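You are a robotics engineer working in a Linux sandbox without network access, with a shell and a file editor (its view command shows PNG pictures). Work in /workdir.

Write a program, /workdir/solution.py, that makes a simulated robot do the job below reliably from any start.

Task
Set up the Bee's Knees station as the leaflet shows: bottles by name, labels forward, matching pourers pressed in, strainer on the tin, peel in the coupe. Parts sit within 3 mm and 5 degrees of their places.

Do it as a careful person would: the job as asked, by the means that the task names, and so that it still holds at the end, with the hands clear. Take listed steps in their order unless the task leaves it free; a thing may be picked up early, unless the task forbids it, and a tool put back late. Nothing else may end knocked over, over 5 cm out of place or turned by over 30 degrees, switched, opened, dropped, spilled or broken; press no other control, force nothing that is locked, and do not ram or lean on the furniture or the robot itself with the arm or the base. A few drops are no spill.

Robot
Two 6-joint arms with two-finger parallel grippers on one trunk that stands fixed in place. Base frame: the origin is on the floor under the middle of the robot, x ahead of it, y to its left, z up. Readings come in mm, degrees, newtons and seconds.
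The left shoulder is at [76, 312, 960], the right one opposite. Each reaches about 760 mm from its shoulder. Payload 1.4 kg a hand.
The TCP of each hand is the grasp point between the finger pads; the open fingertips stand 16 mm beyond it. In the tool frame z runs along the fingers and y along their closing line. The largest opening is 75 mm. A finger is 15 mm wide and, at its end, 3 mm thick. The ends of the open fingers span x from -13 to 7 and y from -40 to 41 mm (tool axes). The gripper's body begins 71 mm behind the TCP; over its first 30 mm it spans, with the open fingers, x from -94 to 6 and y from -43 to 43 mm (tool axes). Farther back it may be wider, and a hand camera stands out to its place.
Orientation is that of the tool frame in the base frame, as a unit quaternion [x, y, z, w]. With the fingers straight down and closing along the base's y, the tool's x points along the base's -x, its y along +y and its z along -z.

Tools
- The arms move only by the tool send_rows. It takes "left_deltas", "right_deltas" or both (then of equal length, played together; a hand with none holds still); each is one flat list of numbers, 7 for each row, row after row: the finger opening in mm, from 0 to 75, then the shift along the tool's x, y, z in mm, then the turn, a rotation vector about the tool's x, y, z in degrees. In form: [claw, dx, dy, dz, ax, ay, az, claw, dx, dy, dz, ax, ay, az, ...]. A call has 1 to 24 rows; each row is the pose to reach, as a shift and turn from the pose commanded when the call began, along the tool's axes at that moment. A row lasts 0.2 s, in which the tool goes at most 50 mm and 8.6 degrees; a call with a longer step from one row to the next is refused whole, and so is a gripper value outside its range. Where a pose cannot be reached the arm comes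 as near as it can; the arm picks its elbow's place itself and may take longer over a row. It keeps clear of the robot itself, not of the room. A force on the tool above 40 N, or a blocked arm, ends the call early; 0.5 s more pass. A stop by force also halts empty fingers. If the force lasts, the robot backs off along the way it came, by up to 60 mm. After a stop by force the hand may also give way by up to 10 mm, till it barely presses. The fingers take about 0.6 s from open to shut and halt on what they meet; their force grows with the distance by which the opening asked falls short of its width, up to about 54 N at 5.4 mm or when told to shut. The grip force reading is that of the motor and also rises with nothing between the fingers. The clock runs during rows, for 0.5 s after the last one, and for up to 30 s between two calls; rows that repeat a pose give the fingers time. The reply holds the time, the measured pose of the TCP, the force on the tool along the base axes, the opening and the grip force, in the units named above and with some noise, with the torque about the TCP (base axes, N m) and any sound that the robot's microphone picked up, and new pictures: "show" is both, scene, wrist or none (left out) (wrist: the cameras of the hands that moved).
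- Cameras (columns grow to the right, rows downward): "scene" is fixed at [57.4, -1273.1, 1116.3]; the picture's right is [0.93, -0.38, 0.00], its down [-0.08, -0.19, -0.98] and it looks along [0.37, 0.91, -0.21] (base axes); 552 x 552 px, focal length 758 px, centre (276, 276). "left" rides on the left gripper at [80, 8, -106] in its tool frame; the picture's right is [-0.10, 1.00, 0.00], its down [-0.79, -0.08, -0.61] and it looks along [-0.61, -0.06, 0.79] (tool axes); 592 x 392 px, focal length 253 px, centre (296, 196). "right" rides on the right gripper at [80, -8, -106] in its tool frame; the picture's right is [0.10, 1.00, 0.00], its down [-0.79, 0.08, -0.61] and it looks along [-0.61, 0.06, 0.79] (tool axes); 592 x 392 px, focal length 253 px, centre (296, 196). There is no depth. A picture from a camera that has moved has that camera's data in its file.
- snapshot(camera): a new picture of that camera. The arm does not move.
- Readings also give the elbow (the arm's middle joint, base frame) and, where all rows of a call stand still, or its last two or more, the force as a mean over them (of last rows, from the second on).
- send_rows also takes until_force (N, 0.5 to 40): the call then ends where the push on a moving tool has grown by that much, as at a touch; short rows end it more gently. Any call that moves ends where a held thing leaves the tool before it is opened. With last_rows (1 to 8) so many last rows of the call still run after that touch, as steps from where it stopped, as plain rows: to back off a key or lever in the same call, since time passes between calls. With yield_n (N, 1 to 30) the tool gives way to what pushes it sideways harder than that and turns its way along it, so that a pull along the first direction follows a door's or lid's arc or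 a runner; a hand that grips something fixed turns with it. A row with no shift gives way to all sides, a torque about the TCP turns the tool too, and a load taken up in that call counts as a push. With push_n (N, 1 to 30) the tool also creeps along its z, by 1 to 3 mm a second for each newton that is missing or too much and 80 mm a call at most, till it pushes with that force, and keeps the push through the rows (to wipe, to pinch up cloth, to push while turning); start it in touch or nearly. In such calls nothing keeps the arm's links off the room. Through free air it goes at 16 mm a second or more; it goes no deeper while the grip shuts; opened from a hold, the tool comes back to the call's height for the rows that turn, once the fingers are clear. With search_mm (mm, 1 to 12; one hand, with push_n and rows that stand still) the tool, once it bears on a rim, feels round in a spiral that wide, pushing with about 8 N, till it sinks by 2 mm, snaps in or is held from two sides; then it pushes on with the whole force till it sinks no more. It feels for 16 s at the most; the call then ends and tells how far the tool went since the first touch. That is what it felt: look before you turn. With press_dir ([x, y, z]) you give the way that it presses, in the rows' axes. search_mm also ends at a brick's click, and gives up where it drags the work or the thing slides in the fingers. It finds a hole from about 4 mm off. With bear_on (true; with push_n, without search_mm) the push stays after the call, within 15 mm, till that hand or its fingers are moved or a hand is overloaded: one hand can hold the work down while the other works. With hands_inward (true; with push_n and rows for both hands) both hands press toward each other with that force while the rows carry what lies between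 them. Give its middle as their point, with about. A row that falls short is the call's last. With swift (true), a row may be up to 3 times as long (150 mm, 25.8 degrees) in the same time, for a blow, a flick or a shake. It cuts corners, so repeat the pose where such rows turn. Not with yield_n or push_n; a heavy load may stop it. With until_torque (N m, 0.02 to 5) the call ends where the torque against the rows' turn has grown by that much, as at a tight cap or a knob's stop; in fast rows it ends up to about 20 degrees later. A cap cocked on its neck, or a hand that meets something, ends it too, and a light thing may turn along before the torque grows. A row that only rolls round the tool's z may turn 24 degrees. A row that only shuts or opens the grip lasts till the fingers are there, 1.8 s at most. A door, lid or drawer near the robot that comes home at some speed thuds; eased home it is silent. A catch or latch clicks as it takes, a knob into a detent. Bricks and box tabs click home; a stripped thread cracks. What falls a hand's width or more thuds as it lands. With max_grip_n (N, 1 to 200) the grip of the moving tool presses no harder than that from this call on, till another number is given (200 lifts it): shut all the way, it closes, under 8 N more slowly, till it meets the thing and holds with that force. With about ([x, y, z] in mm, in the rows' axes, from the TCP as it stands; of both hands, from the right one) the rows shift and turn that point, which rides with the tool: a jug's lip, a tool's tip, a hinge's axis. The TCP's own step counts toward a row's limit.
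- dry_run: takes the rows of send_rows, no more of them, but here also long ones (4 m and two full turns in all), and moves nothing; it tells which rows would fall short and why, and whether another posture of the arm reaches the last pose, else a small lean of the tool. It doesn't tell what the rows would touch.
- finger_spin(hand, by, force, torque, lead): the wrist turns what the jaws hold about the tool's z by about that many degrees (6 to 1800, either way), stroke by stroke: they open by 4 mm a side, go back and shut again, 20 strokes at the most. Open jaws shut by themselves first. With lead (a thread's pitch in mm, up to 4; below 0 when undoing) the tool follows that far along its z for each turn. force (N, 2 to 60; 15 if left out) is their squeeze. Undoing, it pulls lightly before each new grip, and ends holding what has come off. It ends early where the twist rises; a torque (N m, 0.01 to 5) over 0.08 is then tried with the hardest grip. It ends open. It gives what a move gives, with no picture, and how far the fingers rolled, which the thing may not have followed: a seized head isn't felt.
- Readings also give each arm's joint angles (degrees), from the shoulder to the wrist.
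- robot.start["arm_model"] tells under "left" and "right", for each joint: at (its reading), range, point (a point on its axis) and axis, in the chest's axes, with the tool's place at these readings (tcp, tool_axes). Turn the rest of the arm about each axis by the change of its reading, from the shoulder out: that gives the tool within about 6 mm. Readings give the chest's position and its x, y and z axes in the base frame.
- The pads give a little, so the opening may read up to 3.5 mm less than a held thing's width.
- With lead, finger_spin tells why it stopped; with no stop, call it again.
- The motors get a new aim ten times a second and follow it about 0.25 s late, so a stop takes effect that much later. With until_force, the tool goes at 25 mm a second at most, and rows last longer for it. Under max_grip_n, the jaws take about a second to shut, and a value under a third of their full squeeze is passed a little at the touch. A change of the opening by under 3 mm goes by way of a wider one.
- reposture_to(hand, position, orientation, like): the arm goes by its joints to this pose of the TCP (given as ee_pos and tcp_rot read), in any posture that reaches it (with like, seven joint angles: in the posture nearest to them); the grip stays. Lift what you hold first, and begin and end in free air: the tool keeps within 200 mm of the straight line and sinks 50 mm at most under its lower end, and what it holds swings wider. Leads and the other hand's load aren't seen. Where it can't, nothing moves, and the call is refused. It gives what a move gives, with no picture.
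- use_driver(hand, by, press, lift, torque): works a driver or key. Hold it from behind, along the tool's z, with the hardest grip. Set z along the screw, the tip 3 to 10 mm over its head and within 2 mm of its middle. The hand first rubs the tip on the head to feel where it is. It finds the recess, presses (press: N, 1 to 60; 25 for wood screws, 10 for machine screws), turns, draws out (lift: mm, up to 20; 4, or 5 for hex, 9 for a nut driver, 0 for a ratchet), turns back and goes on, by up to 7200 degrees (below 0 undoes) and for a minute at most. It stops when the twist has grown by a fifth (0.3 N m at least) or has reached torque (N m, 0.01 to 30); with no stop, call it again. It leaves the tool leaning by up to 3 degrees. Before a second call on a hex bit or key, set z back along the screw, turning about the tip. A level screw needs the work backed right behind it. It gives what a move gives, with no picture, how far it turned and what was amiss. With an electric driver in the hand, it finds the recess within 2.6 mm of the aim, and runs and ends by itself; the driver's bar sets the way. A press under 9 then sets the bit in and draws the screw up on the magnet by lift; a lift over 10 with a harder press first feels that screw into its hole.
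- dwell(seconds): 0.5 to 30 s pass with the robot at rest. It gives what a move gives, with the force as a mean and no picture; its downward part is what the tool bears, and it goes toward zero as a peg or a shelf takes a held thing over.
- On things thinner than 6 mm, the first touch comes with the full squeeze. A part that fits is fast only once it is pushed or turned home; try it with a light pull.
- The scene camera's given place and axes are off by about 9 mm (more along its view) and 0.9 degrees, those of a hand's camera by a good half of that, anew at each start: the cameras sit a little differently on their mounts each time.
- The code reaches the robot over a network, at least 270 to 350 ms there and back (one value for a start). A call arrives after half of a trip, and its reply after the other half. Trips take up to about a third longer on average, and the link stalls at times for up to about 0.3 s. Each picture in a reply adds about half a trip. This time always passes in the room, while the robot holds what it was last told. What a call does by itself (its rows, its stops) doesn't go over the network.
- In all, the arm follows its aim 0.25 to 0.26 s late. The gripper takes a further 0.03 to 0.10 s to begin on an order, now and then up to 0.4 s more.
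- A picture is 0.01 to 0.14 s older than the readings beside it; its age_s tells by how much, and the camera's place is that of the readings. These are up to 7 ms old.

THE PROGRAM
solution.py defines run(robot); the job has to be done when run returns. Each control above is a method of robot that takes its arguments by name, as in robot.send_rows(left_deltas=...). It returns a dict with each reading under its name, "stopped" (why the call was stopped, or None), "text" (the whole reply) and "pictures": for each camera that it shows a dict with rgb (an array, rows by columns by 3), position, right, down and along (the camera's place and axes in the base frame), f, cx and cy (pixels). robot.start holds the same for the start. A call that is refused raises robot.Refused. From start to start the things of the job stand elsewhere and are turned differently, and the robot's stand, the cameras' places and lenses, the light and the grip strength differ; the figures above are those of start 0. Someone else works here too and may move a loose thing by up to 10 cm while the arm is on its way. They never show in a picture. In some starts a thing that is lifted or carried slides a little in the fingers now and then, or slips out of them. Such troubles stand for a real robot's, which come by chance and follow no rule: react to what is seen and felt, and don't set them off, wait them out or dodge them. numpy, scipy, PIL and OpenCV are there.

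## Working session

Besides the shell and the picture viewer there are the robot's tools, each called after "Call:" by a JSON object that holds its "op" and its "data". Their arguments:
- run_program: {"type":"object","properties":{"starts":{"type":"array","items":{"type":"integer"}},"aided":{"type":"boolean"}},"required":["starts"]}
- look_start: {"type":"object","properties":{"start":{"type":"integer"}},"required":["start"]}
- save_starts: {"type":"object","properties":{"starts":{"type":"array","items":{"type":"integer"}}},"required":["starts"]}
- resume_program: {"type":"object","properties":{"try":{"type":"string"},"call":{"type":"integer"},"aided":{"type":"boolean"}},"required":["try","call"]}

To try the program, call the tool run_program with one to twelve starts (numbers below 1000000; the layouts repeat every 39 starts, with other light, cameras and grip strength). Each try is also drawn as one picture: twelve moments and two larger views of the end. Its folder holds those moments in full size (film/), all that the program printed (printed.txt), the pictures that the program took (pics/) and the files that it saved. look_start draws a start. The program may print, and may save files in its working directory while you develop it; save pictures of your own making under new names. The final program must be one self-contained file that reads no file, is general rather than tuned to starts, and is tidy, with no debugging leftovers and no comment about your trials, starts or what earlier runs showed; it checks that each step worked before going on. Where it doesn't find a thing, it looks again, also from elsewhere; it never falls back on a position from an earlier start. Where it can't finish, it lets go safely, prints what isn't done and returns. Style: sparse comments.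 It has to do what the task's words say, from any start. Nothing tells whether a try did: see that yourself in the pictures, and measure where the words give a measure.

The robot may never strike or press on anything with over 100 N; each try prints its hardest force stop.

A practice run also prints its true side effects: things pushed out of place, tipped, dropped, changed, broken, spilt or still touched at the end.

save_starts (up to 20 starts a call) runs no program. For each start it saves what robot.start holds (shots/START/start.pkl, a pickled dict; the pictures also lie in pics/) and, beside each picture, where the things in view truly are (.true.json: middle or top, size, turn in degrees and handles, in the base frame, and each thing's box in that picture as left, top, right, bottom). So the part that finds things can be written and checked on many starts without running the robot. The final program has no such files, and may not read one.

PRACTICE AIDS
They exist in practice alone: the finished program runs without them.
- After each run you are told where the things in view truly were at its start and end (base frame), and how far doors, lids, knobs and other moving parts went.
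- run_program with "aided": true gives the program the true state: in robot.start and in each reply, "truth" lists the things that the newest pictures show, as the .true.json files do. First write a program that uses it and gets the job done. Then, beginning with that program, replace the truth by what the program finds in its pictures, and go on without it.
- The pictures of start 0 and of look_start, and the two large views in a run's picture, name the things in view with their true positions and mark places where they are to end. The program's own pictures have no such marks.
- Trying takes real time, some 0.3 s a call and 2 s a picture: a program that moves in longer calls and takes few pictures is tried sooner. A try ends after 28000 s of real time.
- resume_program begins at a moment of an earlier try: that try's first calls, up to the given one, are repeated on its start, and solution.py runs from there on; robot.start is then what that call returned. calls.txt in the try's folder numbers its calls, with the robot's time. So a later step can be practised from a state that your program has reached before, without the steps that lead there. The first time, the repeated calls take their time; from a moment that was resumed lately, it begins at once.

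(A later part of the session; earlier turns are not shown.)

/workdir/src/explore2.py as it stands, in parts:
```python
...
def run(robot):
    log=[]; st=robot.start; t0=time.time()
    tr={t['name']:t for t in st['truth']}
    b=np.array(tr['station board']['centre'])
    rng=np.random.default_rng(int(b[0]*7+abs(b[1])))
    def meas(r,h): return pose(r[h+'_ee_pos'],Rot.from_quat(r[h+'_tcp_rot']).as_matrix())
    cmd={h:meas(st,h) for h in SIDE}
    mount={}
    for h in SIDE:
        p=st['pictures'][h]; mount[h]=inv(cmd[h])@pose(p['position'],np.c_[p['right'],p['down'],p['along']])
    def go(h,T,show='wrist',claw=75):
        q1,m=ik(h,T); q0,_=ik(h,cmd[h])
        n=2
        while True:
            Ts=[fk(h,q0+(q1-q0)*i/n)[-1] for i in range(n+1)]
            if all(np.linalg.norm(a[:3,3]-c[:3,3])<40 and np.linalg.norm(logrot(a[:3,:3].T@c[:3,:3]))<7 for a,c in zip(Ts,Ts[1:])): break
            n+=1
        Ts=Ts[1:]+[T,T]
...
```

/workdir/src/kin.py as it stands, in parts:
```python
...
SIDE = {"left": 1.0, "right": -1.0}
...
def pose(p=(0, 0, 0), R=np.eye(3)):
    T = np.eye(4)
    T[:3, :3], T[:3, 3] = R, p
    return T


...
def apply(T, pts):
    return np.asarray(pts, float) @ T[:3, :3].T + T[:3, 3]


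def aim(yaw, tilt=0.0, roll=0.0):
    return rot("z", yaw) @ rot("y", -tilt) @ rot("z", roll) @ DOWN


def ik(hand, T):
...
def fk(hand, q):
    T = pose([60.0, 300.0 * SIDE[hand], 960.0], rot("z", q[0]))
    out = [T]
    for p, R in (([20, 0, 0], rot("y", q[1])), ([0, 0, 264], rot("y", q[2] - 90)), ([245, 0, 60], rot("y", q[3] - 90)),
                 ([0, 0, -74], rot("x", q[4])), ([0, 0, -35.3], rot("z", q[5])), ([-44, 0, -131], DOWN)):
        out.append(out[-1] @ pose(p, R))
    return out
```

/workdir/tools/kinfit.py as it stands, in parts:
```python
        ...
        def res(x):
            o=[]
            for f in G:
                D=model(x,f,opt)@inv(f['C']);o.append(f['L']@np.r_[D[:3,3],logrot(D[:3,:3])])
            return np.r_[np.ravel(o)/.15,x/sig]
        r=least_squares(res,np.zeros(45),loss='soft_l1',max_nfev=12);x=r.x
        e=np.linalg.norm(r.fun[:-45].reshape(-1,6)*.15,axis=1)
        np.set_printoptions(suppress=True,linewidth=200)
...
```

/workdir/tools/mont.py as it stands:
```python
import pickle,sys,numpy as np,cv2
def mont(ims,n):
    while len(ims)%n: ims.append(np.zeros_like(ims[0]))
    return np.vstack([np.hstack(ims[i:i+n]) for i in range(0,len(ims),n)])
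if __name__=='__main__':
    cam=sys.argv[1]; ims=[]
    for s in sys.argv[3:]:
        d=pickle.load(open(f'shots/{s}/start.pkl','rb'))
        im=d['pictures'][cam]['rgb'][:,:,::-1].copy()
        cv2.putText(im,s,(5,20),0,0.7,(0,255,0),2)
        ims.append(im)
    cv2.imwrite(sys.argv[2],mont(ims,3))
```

```bash
cd /workdir; python3 - <<'E'
s=open('tools/kinfit.py').read()
s=s.replace("""        r=least_squares(res,np.zeros(45),loss='soft_l1',max_nfev=12);x=r.x
        e=np.linalg.norm(r.fun[:-45].reshape(-1,6)*.15,axis=1)""","""        x=np.zeros(45)
        for it in range(3):
            r=res(x);J=np.array([(res(x+np.eye(45)[i]*1e-4)-r)*1e4 for i in range(45)]).T
            d=np.zeros(45);w=np.ones(len(r))
            for k in range(5):
                d=-np.linalg.lstsq(J*w[:,None],r*w,rcond=None)[0];w=(1+(r+J@d)**2)**-.25;w[-45:]=1
            x+=d
        e=np.linalg.norm(res(x)[:-45].reshape(-1,6)*.15,axis=1)""").replace("np.ravel(o)/.15","np.ravel(o)/.05").replace("*.15,axis","*.05,axis")
open('tools/kinfit.py','w').write(s)
E
export OMP_NUM_THREADS=1; (python3 tools/kinfit.py c cb > v/o1 & python3 tools/kinfit.py cbs cbsgB > v/o2; wait; cat v/o1 v/o2)
```

```text
169
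== c
0 l 22 px 0.42 max 2.42 m [-1.4 -0.3  3.3 -0.1  0.   0.2] o [-1.1  1.  -4.4  2.3  3.5 -1.8] c[ 0.    0.    0.43 -0.38  1.19  0.57]
0 r 22 px 0.39 max 1.02 m [-3.6 -2.7 -0.3  0.2 -0.2 -0.1] o [-0.1 -0.3 -0.2  0.4  0.3  3.3] c[ 0.    0.04 -0.06  0.64  0.51  0.8 ]
4 l 22 px 0.75 max 2.81 m [-1.7 -4.1  0.7  0.1  0.2  0.4] o [ 2.2  2.  -5.8  5.8 -0.8 -1.3] c[-0.   -0.06  0.61  0.41  0.55  0.7 ]
4 r 19 px 0.56 max 1.28 m [-1.4 -1.1 10.   0.5 -0.4 -0.1] o [-0.5 -0.  -1.5  1.5 -0.2 -2.2] c[ 0.    0.02  0.23  0.35 -0.01 -0.21]
8 l 21 px 0.42 max 1.15 m [ 4.1  2.9 -1.7  0.3 -0.2 -0.3] o [ 1.  -0.6  0.1  0.1 -0.5 -1.3] c[-0.    0.06  0.15  0.28  0.21  0.16]
8 r 21 px 0.70 max 1.72 m [-1.1 -4.   0.4 -0.2  0.2  0.1] o [-0.6  0.9 -1.5  2.4 -1.3  0.8] c[ 0.    0.    0.04  0.98 -0.36  0.1 ]
25 l 21 px 0.53 max 1.36 m [-5.2  3.   1.6  0.5 -0.1  0.2] o [ 0.9  1.4 -4.3  3.4  0.9  1. ] c[-0.   -0.09  0.48  0.08  0.58  1.66]
25 r 21 px 0.66 max 1.68 m [ 1.4  0.1 -1.2  0.7  0.   0. ] o [-0.3  1.3 -0.7  3.2 -1.6  1.3] c[-0.   -0.05 -0.15  1.31  0.2   0.4 ]
== cb
0 l 22 px 0.30 max 1.55 m [-1.3  0.2  2.9 -0.1 -0.   0.1] o [-1.   1.2 -3.9  1.7  3.5 -2. ] c[-0.   -0.    0.37 -0.02  0.69  0.5 ] b[-0.18 -0.01 -0.01 -0.01 -0.05 -0.16]
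0 r 22 px 0.33 max 0.83 m [-3.7 -2.3 -0.5  0.2 -0.2 -0. ] o [ 0.  -0.2 -0.4  0.4  0.3  3.1] c[ 0.    0.04 -0.03  0.54  0.53 -0.29] b[-0.13  0.02  0.02 -0.01 -0.05 -0.08]
4 l 22 px 0.61 max 2.55 m [-2.2 -3.2 -1.4  0.1  0.2  0.4] o [ 2.3  2.5 -5.3  5.5 -0.9 -1.4] c[-0.   -0.1   0.54  0.28  0.07  1.79] b[-0.18  0.12  0.08  0.08 -0.05 -0.09]
4 r 19 px 0.39 max 1.02 m [-1.  -0.8  9.4  0.6 -0.5 -0.1] o [-0.6 -0.1 -2.1  1.6 -0.2 -2.1] c[-0.    0.04  0.35  0.08  0.13 -0.07] b[-0.11 -0.04  0.02 -0.01 -0.06 -0.06]
8 l 21 px 0.33 max 1.44 m [ 3.8  0.6 -1.7  0.1 -0.1 -0.2] o [ 0.8  0.  -0.5  0.6 -0.5 -1. ] c[0.   0.03 0.11 0.2  0.24 0.39] b[-0.18 -0.03  0.01 -0.03 -0.11 -0.03]
8 r 21 px 0.59 max 1.04 m [-0.7 -2.8 -0.1 -0.1  0.1  0.1] o [-0.6  1.6 -1.8  2.5 -1.2  0.8] c[ 0.   -0.04  0.03  0.67 -0.34  0.3 ] b[-0.21  0.02  0.02 -0.06 -0.07 -0.04]
25 l 21 px 0.43 max 1.22 m [-4.2  5.3  0.7  0.7 -0.2  0.2] o [ 0.9  1.7 -1.6  2.6  0.9  1.1] c[ 0.   -0.11  0.06  0.45 -0.13  0.68] b[-0.14  0.01  0.03  0.02 -0.01 -0.14]
25 r 21 px 0.51 max 1.22 m [ 2.  -0.9 -1.6  0.5  0.   0. ] o [-0.3  1.8 -3.1  3.7 -1.6  1.2] c[-0.   -0.06  0.14  1.06  0.89 -0.23] b[-0.21  0.01 -0.03 -0.04 -0.1  -0.09]
169
== cbs
0 l 22 px 0.31 max 1.62 m [-1.3  0.3  2.6 -0.1 -0.   0.1] o [-1.   1.2 -3.4  1.5  3.4 -2. ] c[-0.   -0.01  0.35  0.02  0.27  0.05] b[-0.17 -0.01 -0.    0.   -0.05 -0.15] s[ 0.    0.13 -0.37  0.17  0.04  0.03]
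0 r 22 px 0.30 max 0.58 m [-3.3 -3.  -0.7  0.1 -0.2 -0. ] o [ 0.  -0.1 -0.9  0.5  0.3  3.2] c[0.   0.03 0.06 0.37 0.79 0.12] b[-0.12 -0.   -0.01 -0.   -0.04 -0.09] s[ 0.   -0.01 -0.1   0.13 -0.03 -0.07]
4 l 22 px 0.56 max 2.35 m [-1.9 -3.5 -1.5  0.1  0.2  0.4] o [ 2.3  2.2 -5.2  4.2 -0.9 -1.4] c[ 0.   -0.1   0.63  0.16 -0.33  0.31] b[-0.19  0.09  0.07  0.08 -0.03 -0.09] s[ 0.    0.25 -0.58  1.4   0.07  0.19]
4 r 19 px 0.39 max 1.01 m [-1.  -0.8  9.4  0.6 -0.5 -0.1] o [-0.6 -0.1 -1.9  1.6 -0.2 -2.1] c[-0.    0.04  0.35  0.08  0.17 -0.13] b[-0.12 -0.03  0.02 -0.01 -0.06 -0.06] s[-0.   -0.01 -0.21  0.06 -0.01  0.01]
8 l 21 px 0.29 max 0.81 m [ 3.4  1.  -2.6  0.1 -0.  -0.2] o [ 0.8  0.1  0.5  0.2 -0.4 -1. ] c[ 0.    0.02 -0.05  0.23 -0.44 -0.02] b[-0.19 -0.04 -0.   -0.02 -0.09 -0.03] s[-0.    0.01  0.05  0.18  0.08  0.1 ]
8 r 21 px 0.52 max 0.90 m [-1.1 -1.9 -1.4 -0.1  0.1  0. ] o [-0.6  1.5 -2.8  2.3 -1.2  0.6] c[-0.   -0.03  0.31  0.13 -1.09  0.16] b[-0.24  0.02  0.01 -0.04 -0.09 -0.06] s[ 0.    0.17 -0.31  0.18  0.08 -0.01]
25 l 21 px 0.39 max 1.22 m [-4.6  4.4  1.2  0.7 -0.1  0.2] o [ 0.9  1.6 -3.6  3.   0.9  1. ] c[ 0.   -0.1   0.41 -0.03 -0.08 -0.26] b[-0.18  0.05  0.03 -0.01 -0.01 -0.17] s[ 0.    0.18 -0.4   0.21  0.03 -0.  ]
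25 r 21 px 0.43 max 1.30 m [ 2.1 -0.6 -1.9  0.5  0.  -0. ] o [-0.2  1.7 -2.7  2.1 -1.6  1.2] c[ 0.   -0.06  0.16  0.96  1.54  0.05] b[-0.21 -0.01 -0.03 -0.03 -0.09 -0.1 ] s[ 0.    0.19 -0.3   1.53 -0.09 -0.08]
== cbsgB
0 l 22 px 0.11 max 0.57 m [-0.4 -1.2  1.8 -0.2 -0.1 -0.2] o [-1.1  0.6 -0.8  0.9  3.4 -2.2] c[-0.    0.11  0.02  0.59  1.1   0.09] b[-0.11 -0.01  0.   -0.   -0.04 -0.11] s[ 0.    0.07 -0.09  0.09  0.04  0.07] g[-0.17 -0.28  0.3   0.29  0.04  0.03] B[ 2.65 -2.46 -1.52 -0.3  -1.24 -0.12]
0 r 22 px 0.12 max 0.46 m [-4.2 -3.3  0.7  0.2 -0.  -0. ] o [ 0.   0.5 -0.8  0.5  0.2  3. ] c[-0.    0.05  0.06  0.21  0.78 -0.09] b[-0.11  0.01  0.   -0.01 -0.02 -0.05] s[ 0.    0.05 -0.09  0.1   0.01 -0.08] g[ 0.06 -0.27 -0.16 -0.27 -0.38 -0.02] B[-0.96  1.26 -1.97  0.12 -1.29  0.01]
4 l 22 px 0.10 max 0.76 m [-0.4 -3.6 -4.1  0.1  0.2  0.2] o [ 0.7  0.9 -0.3  2.1 -0.9 -1.3] c[-0.   -0.    0.3   0.68  1.   -0.04] b[-0.12  0.02  0.01 -0.01 -0.02 -0.03] s[ 0.    0.1  -0.03  1.34  0.09 -0.06] g[-0.14  0.29  0.06  0.71  0.05 -0.08] B[15.29  0.65  1.26 -0.48 -1.23  0.08]
4 r 19 px 0.12 max 0.46 m [-1.2 -1.7  8.8  0.5 -0.3 -0. ] o [-0.2  0.3 -0.6  1.5 -0.1 -2.2] c[-0.    0.08  0.08  0.19 -0.07 -0.06] b[-0.12 -0.03  0.   -0.   -0.05 -0.03] s[ 0.    0.04 -0.07  0.27  0.07 -0.07] g[ 0.03 -0.44 -0.09 -0.17 -0.19 -0.08] B[ 3.08  0.25 -3.23  0.18 -1.3  -0.02]
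8 l 21 px 0.09 max 0.27 m [ 4.4 -0.3 -1.6  0.1 -0.2 -0.3] o [ 0.3 -0.4  1.3 -0.  -0.5 -1. ] c[-0.    0.11 -0.11  0.55  0.44  0.04] b[-0.13 -0.01 -0.   -0.02 -0.05 -0.02] s[-0.   -0.04  0.15  0.13  0.05  0.04] g[ 0.07 -0.53  0.07  0.17 -0.13 -0.02] B[ 3.71  0.11 -0.14 -0.02 -1.15  0.03]
8 r 21 px 0.12 max 0.63 m [-2.1 -2.3 -1.3 -0.2  0.2  0.1] o [-0.1 -0.3  0.8  2.1 -1.1  0.7] c[ 0.    0.09 -0.14  0.78 -0.39  0.03] b[-0.13  0.01  0.01 -0.02 -0.06 -0.05] s[-0.   -0.03  0.09  0.13  0.11  0.17] g[ 0.09 -0.28  0.04  0.14 -0.49  0.04] B[ 8.6   4.31 -2.6  -0.1  -0.93 -0.01]
25 l 21 px 0.11 max 0.41 m [-4.9  5.3 -0.4  0.6 -0.1  0.1] o [0.3 0.5 0.1 1.2 0.9 1.1] c[-0.   -0.01  0.23  0.48 -0.11 -0.04] b[-0.09  0.02  0.01 -0.   -0.03 -0.02] s[0.   0.05 0.01 0.12 0.04 0.  ] g[-0.06  0.29  0.05  0.52 -0.41 -0.03] B[ 9.18 -3.19 -0.53 -0.23 -1.    0.03]
25 r 21 px 0.14 max 0.61 m [ 1.4  0.2 -5.4  0.4  0.2  0. ] o [ 0.3  0.   0.1  2.4 -1.4  0.9] c[-0.    0.   -0.    0.52  1.36 -0.01] b[-0.1  -0.01 -0.01 -0.03 -0.04 -0.04] s[-0.    0.    0.01  0.98  0.14 -0.1 ] g[-0.1   0.16 -0.11  0.02  0.44 -0.02] B[11.81  3.76 -4.38 -0.27 -0.79  0.03]
```

```bash
cd /workdir; python3 - <<'E'
s=open('src/explore2.py').read()
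a=s.index("    for h in SIDE:\n        for claw")
s=s[:a]+'''
    def ok(h,T):
        m=ik(h,T)[1]
        if m<1: print('skip',h,T[:3,3],m)
        return m>=1
    go('right',pose([440,-60,1120],aim(60,90)),None)
    for T,c in ((pose([440,60,1080],aim(60,90)),0),(pose([450,60,1110],aim(60,90,90)),75),(pose([450,60,1110],aim(60,90,90)),0),(pose([450,60,1110],aim(60,90,-90)),75),(pose([520,130,1080],aim(60,90)),75)):
        if ok('right',T):
            go('right',T,None,c); go('left',pose([320,120,1160],aim(-30,72)),claw=75)
    go('left',park['left'],None); go('right',pose([440,-60,1120],aim(60,90)),None);go('right',park['right'],None)
    obst=[(np.array(t['centre'][:2]),max(t['size'][:2])/2,t['foot_top_z'][1]) for t in st['truth'] if 'leaflet' not in t['name']]
    body=np.array([[x,y,z] for x,ys,z in ((-94,(-45,0,45),-71),(-45,(-65,65),-65),(0,(-65,0,65),-65),(0,(-40,40),16),(0,(-45,45),-20),(-30,(-45,45),-20),(100,(-25,25),-100),(75,(-25,25),-80),(-90,(-40,40),-200),(0,(-40,40),-200)) for y in ys],float)
    def free(T):
        pts=apply(T,body)
        if pts[:,2].min()<775: return False
        if ((pts[:,0]>b[0]+100+(pts[:,2]-740)*.4)&(abs(pts[:,1]-b[1])<250)).any(): return False
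        return not any(((np.linalg.norm(pts[:,:2]-c,axis=1)<r+30)&(pts[:,2]<z+25)).any() for c,r,z in obst)
    def line(h,A,B):
        q0,q1=ik(h,A)[0],ik(h,B)[0]
        return all(free(fk(h,q0+(q1-q0)*u)[-1]) for u in np.linspace(0,1,30))
    for h,names in (('left',['station board','gin service bottle','lemon service bottle','honey service bottle','gold jigger','service coupe']),('right',['station board','yellow pourer','green pourer','gold strainer','gold shaking tin','lemon peel curl'])):
        for n in names:
            k=0;c0=np.array(tr[n]['centre'])
            for it in range(6000):
                if k>=(10 if 'board' in n else 6): break
                far=rng.uniform(*((200,330) if 'board' in n else (170,230) if 'bottle' in n else (110,150+it/100)))
                R=aim(rng.uniform(-120,120),rng.uniform(-10,30) if k%3==0 else rng.uniform(65-it/200,85),rng.uniform(-20,20))
                d=np.array([rng.uniform(-.5,.5),rng.uniform(-.5,-.3),1]);d*=far/np.linalg.norm(d)
                T=pose(c0-R@apply(mount[h],d),R)
                if ik(h,T)[1]<3 or not free(T) or T[0,3]<260: continue
                if not line(h,cmd[h],T):
                    U=pose([330,SIDE[h]*300,1080],aim(0,45))
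                    if not(line(h,cmd[h],U) and line(h,U,T)): continue
                    go(h,U,None)
                go(h,T); log[-1][1]['target']=n; k+=1
            print(n,k)
        T=cmd[h].copy();T[2,3]+=100
        if ok(h,T): go(h,T,None)
        if line(h,cmd[h],park[h]): go(h,park[h],None)
    pickle.dump(log,open('log.pkl','wb'))
'''
open('src/explore3.py','w').write(s)
E
cat src/kin.py src/explore3.py > solution.py
```

```text
(no output)
```

Call:
{"op": "run_program", "data": {"starts": [5,36], "aided": true}}

```text
start 5: the program ran to its end; ended at 296 s after 86 calls; force stops 0; side effects: none; picture: runs/006_start5/film.png
truly, at the start (base frame, mm): station board middle [497.0, -100.0, 752.0], turned -95.0 degrees; gin service bottle middle [678.0, 170.0, 825.0], turned -97.0 degrees; lemon service bottle middle [654.0, 285.0, 825.0], turned 99.0 degrees; honey service bottle middle [530.0, 129.0, 825.0], turned 78.0 degrees; gold shaking tin middle [674.0, -475.0, 800.0], turned -54.0 degrees; gold strainer middle [459.0, -409.0, 746.0], turned 180.0 degrees; gold jigger middle [419.0, 188.0, 786.0], turned 102.0 degrees; service coupe middle [468.0, 311.0, 799.0], turned 49.0 degrees; lemon peel curl middle [403.0, -511.0, 752.0], turned -71.0 degrees; green pourer middle [500.0, -309.0, 788.0], turned -90.0 degrees; yellow pourer middle [387.0, -292.0, 782.0], turned -180.0 degrees; orange pourer middle [706.0, -363.0, 782.0], turned 70.0 degrees; pourer holder middle [500.0, -310.0, 752.0], turned -90.0 degrees; peel dish middle [405.0, -510.0, 744.0], turned -91.0 degrees; station leaflet middle [734.0, -100.0, 873.0], turned -90.0 degrees
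truly, at the end (base frame, mm): station board middle [497.0, -100.0, 752.0], turned -95.0 degrees; gin service bottle middle [678.0, 170.0, 825.0], turned -97.0 degrees; lemon service bottle middle [654.0, 285.0, 825.0], turned 99.0 degrees; honey service bottle middle [530.0, 129.0, 825.0], turned 78.0 degrees; gold shaking tin middle [674.0, -475.0, 800.0], turned -54.0 degrees; gold strainer middle [459.0, -409.0, 746.0], turned 180.0 degrees; gold jigger middle [419.0, 188.0, 786.0], turned 102.0 degrees; service coupe middle [468.0, 311.0, 799.0], turned 49.0 degrees; lemon peel curl middle [403.0, -511.0, 752.0], turned -71.0 degrees; green pourer middle [500.0, -309.0, 788.0], turned -90.0 degrees; yellow pourer middle [387.0, -292.0, 782.0], turned -180.0 degrees; orange pourer middle [706.0, -363.0, 782.0], turned 70.0 degrees; peel dish middle [405.0, -510.0, 744.0], turned -91.0 degrees; sugar lump middle [430.0, 543.0, 752.0], turned -75.0 degrees; pourer holder middle [500.0, -310.0, 752.0], turned -90.0 degrees; sugar lump middle [430.0, 577.0, 752.0], turned -105.0 degrees
station board 10
gin service bottle 1
lemon service bottle 6
honey service bottle 6
gold jigger 3
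service coupe 0
station board 10
yellow pourer 6
green pourer 0
gold strainer 0
gold shaking tin 0
lemon peel curl 0

start 36: the program ran to its end; ended at 359 s after 108 calls; force stops 1, the hardest at 40 N; side effects: bk jigger on the floor; picture: runs/006_start36/film.png
truly, at the start (base frame, mm): station board middle [438.0, -2.0, 752.0], turned -92.0 degrees; gin service bottle middle [651.0, 257.0, 825.0], turned -87.0 degrees; lemon service bottle middle [540.0, 424.0, 825.0], turned 17.0 degrees; honey service bottle middle [444.0, 222.0, 825.0], turned -106.0 degrees; gold shaking tin middle [662.0, -290.0, 800.0], turned -33.0 degrees; gold strainer middle [445.0, -307.0, 746.0], turned -176.0 degrees; gold jigger middle [330.0, 378.0, 786.0], turned -72.0 degrees; service coupe middle [432.0, 359.0, 799.0], turned 16.0 degrees; lemon peel curl middle [427.0, -429.0, 752.0], turned -58.0 degrees; green pourer middle [460.0, -210.0, 788.0], turned -91.0 degrees; yellow pourer middle [337.0, -214.0, 782.0], turned -112.0 degrees; orange pourer middle [530.0, -211.0, 788.0], turned -91.0 degrees; peel dish middle [428.0, -428.0, 744.0], turned -78.0 degrees; pourer holder middle [460.0, -210.0, 752.0], turned -91.0 degrees; cobbler cap middle [380.0, -730.0, 752.0], turned -90.0 degrees; cobbler tin middle [470.0, -780.0, 795.0], turned -90.0 degrees
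truly, at the end (base frame, mm): station board middle [439.0, -2.0, 752.0], turned -92.0 degrees; gin service bottle middle [651.0, 257.0, 825.0], turned -87.0 degrees; lemon service bottle middle [540.0, 424.0, 825.0], turned 17.0 degrees; honey service bottle middle [444.0, 219.0, 825.0], turned -101.0 degrees; gold shaking tin middle [662.0, -290.0, 800.0], turned -33.0 degrees; gold strainer middle [445.0, -307.0, 746.0], turned -176.0 degrees; gold jigger middle [68.0, 417.0, 22.0], turned -98.0 degrees; service coupe middle [433.0, 352.0, 799.0], turned 19.0 degrees; lemon peel curl middle [427.0, -429.0, 752.0], turned -58.0 degrees; green pourer middle [460.0, -210.0, 788.0], turned -91.0 degrees; yellow pourer middle [337.0, -214.0, 782.0], turned -112.0 degrees; orange pourer middle [530.0, -211.0, 788.0], turned -91.0 degrees; peel dish middle [428.0, -428.0, 744.0], turned -78.0 degrees; pourer holder middle [460.0, -210.0, 752.0], turned -91.0 degrees
station board 10
STOP stopped in row 13 (left hand): the force on the tool passed its limit at 40 N (the readings are from after the stop); the commanded pose is now the measured one
gin service bottle 6
lemon service bottle 3
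honey service bottle 0
gold jigger 1
service coupe 0
station board 10
yellow pourer 6
green pourer 6
gold strainer 6
gold shaking tin 0
lemon peel curl 6
```

```bash
cd /workdir; python3 - <<'E'
import sys
sys.path.insert(0,'tools')
from boardfit import *
from mont import mont
np.set_printoptions(suppress=True,linewidth=200)
L=pickle.load(open('runs/006_start36/log.pkl','rb'))
for i,(t,r) in enumerate(L[1:],1):
    if r['stopped']:
        for t,r in L[i-1:i+1]: print(r['clock'],t[1][:3,3].round(),ik('left',t[1])[0].round(),r['left_ee_pos'],r['left_joint angles'],r['left_wrist_force'])
L=pickle.load(open('runs/006_start5/log.pkl','rb'))
ims=[]
for t,r in L[1:]:
    if 'left' in r['pictures'] and 'target' not in r:
        im=r['pictures']['left']['rgb'][::-1,::-1,::-1]
        ims.append((255*(im/255.)**0.6).astype(np.uint8))
cv2.imwrite('v/a.png',mont(ims,3))
E
```

```text
90.5 [ 330.  300. 1080.] [  0. -28. 111.  52.  -0.   0.] [303.5, 223.9, 1031.7] [33.8, -27.5, 0.0, 121.2, 51.7, 123.9, 34.4] [1.0, 0.1, 1.1]
94.0 [553. 261. 903.] [ -4.  44.  61.  62. -16. -68.] [558.4, 237.7, 927.1] [8.3, 30.7, 0.0, 81.0, 37.7, 82.5, -46.7] [3.1, 0.4, 1.0]
```

View /workdir/v/a.png

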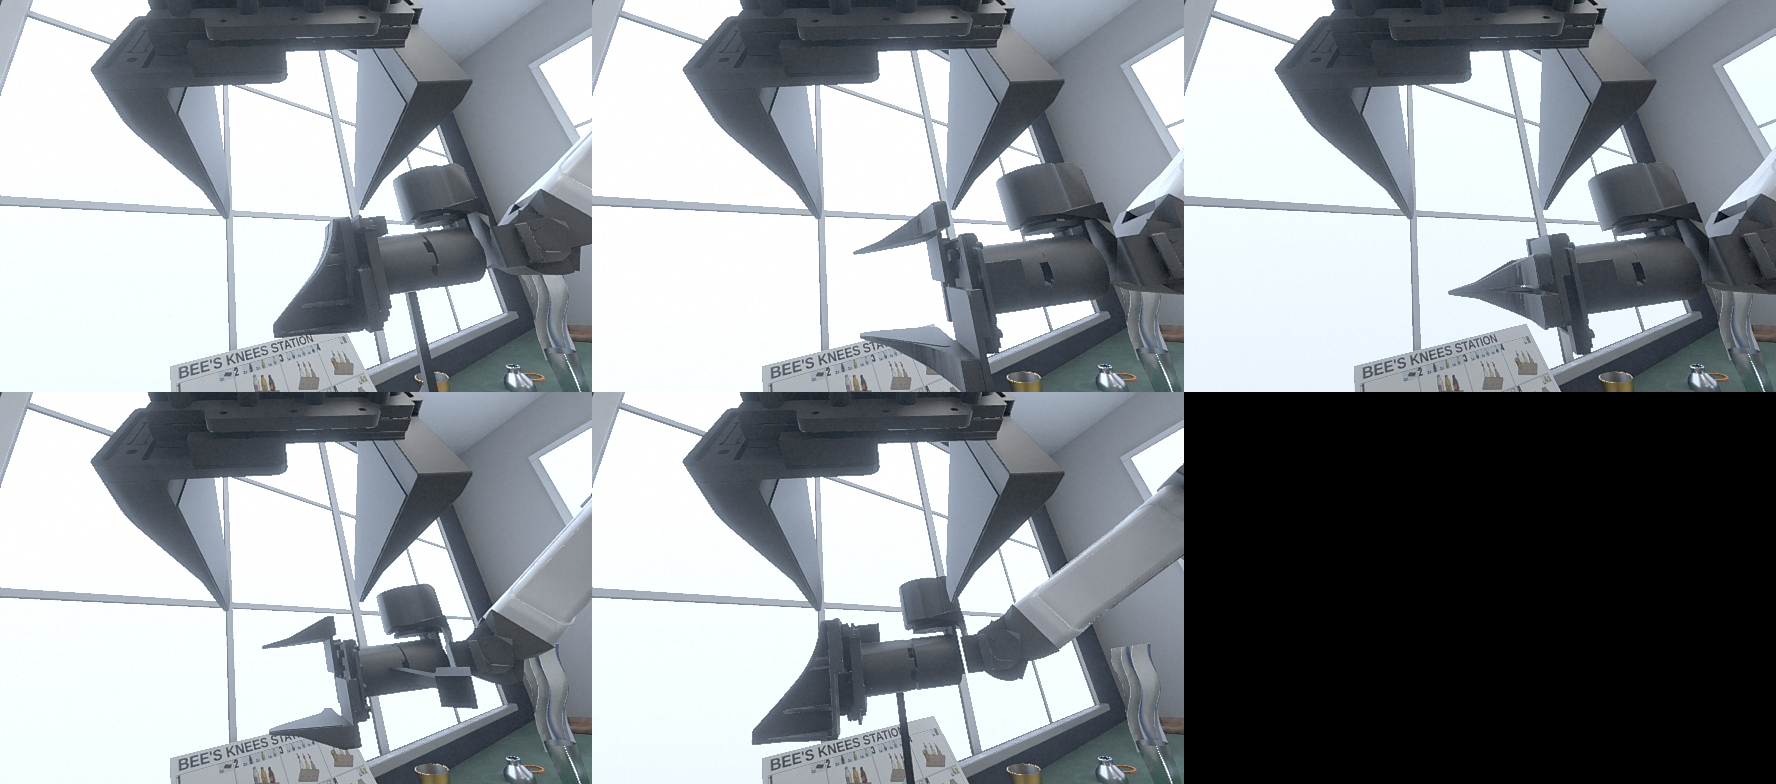

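```bash
cd /workdir; python3 - <<'E'
import sys,glob
sys.path.insert(0,'tools')
from boardfit import *
np.set_printoptions(suppress=True,linewidth=200)
for f in sorted(glob.glob('runs/00[56]_*/log.pkl')):
  L=pickle.load(open(f,'rb'));base=set(L[0][1]);n=0
  for i,(t,r) in enumerate(L[1:],1):
    h=t[0];e=np.linalg.norm(t[1][:3,3]-r[h+'_ee_pos'])
    ex={k:v for k,v in r.items() if k not in base and 'allow' not in k and k!='target'}
    if e>15 or ex:
        n+=1
        if n<4: print(f[5:16],i,r['clock'],h,t[1][:3,3].round(),ik(h,L[i-1][0][1])[0].round(),ik(h,t[1])[0].round(),r[h+'_ee_pos'],r[h+'_joint angles'],r[h+'_wrist_force'],ex)
  print(f,n)
E
```

```text
Traceback (most recent call last):
  File "<stdin>", line 12, in <module>
  File "/workdir/src/kin.py", line 44, in ik
    R, p = T[..., :3, :3], T[..., :3, 3]
           ~^^^^^^^^^^^^^
IndexError: too many indices for array: array is 0-dimensional, but 2 were indexed
```

```bash
cd /workdir; python3 - <<'E'
import sys,glob
sys.path.insert(0,'tools')
from boardfit import *
np.set_printoptions(suppress=True,linewidth=200)
for f in sorted(glob.glob('runs/00[56]_*/log.pkl')):
  L=pickle.load(open(f,'rb'));base=set(L[0][1])|set(L[1][1])|set(L[2][1]);n=0
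  for i,(t,r) in enumerate(L[1:],1):
    h=t[0];e=np.linalg.norm(t[1][:3,3]-r[h+'_ee_pos'])
    ex={k:v for k,v in r.items() if k not in base and 'allow' not in k and k!='target'}
    if e>15 or ex:
        n+=1
        if n<3: print(f[5:16],i,r['clock'],h,t[1][:3,3].round(),ik(h,L[max(1,i-1)][0][1])[0].round(),ik(h,t[1])[0].round(),r[h+'_ee_pos'],r[h+'_joint angles'],r[h+'_wrist_force'],ex)
  print(f,n)
print(set(L[1][1])-set(L[0][1]))
E
```

```text
runs/005_start0/log.pkl 0
runs/005_start25/log.pkl 0
runs/005_start4/log.pkl 0
runs/005_start8/log.pkl 0
006_start36 19 59.5 left [293.  78. 835.] [-38.  32.  87.  52.  15.  61.] [-59.   9. 165. -52.  37.  20.] [321.6, 50.6, 821.4] [54.8, 13.4, 0.0, 149.5, -31.4, 121.9, 28.2] [2.2, -1.0, -0.4] {'left hand out of reach, approached as far as the arm can': "row 10 (row 10: the arm would meet the robot's body; short by 19.0 mm and 6.0 degrees)"}
006_start36 20 61.3 left [350.  53. 837.] [-59.   9. 165. -52.  37.  20.] [-52.  17. 153. -51.  29.   7.] [379.3, 32.3, 816.0] [48.7, 22.9, 0.0, 138.2, -33.0, 116.0, 14.6] [-1.2, 1.0, 0.7] {}
runs/006_start36/log.pkl 86
006_start5/ 19 63.4 left [ 318. -118.  831.] [-47.  59.  48.  56. -10. -30.] [-74.  45.  95.  10.  62.  41.] [323.9, -118.2, 824.2] [72.7, 45.5, 0.0, 93.3, 11.1, 148.5, 38.6] [0.3, -7.1, -2.8] {'left hand out of reach, approached as far as the arm can': "row 14 (row 14: the arm would meet the robot's body; short by 5.0 mm and 3.0 degrees)"}
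006_start5/ 22 73.0 left [ 330.  300. 1080.] [-46.  54.  53.  64.  23.  78.] [  0. -28. 111.  52.  -0.   0.] [353.6, 289.8, 1093.3] [3.7, -20.4, 0.0, 102.9, 54.8, 93.0, 0.2] [0.9, -0.4, 0.8] {}
runs/006_start5/log.pkl 20
{"left joints allow a turn about the tool's z of", 'left_mean force', 'right_mean force'}
```

```bash
cd /workdir; python3 - <<'E'
import sys
sys.path.insert(0,'tools')
from boardfit import *
from mont import mont
L=pickle.load(open('runs/006_start5/log.pkl','rb'))
ims=[]
for i,(t,r) in enumerate(L):
    if r.get('target','board')[-5:] in('ottle','igger') :
        im=r['pictures']['left']['rgb'][::-1,::-1,::-1][110:].copy(); cv2.putText(im,str(i),(5,275),0,.6,(0,255,0),2)
        ims.append(im)
cv2.imwrite('v/a.png',mont(ims[:1]+ims[2:],3))
E
```

```text
(no output)
```

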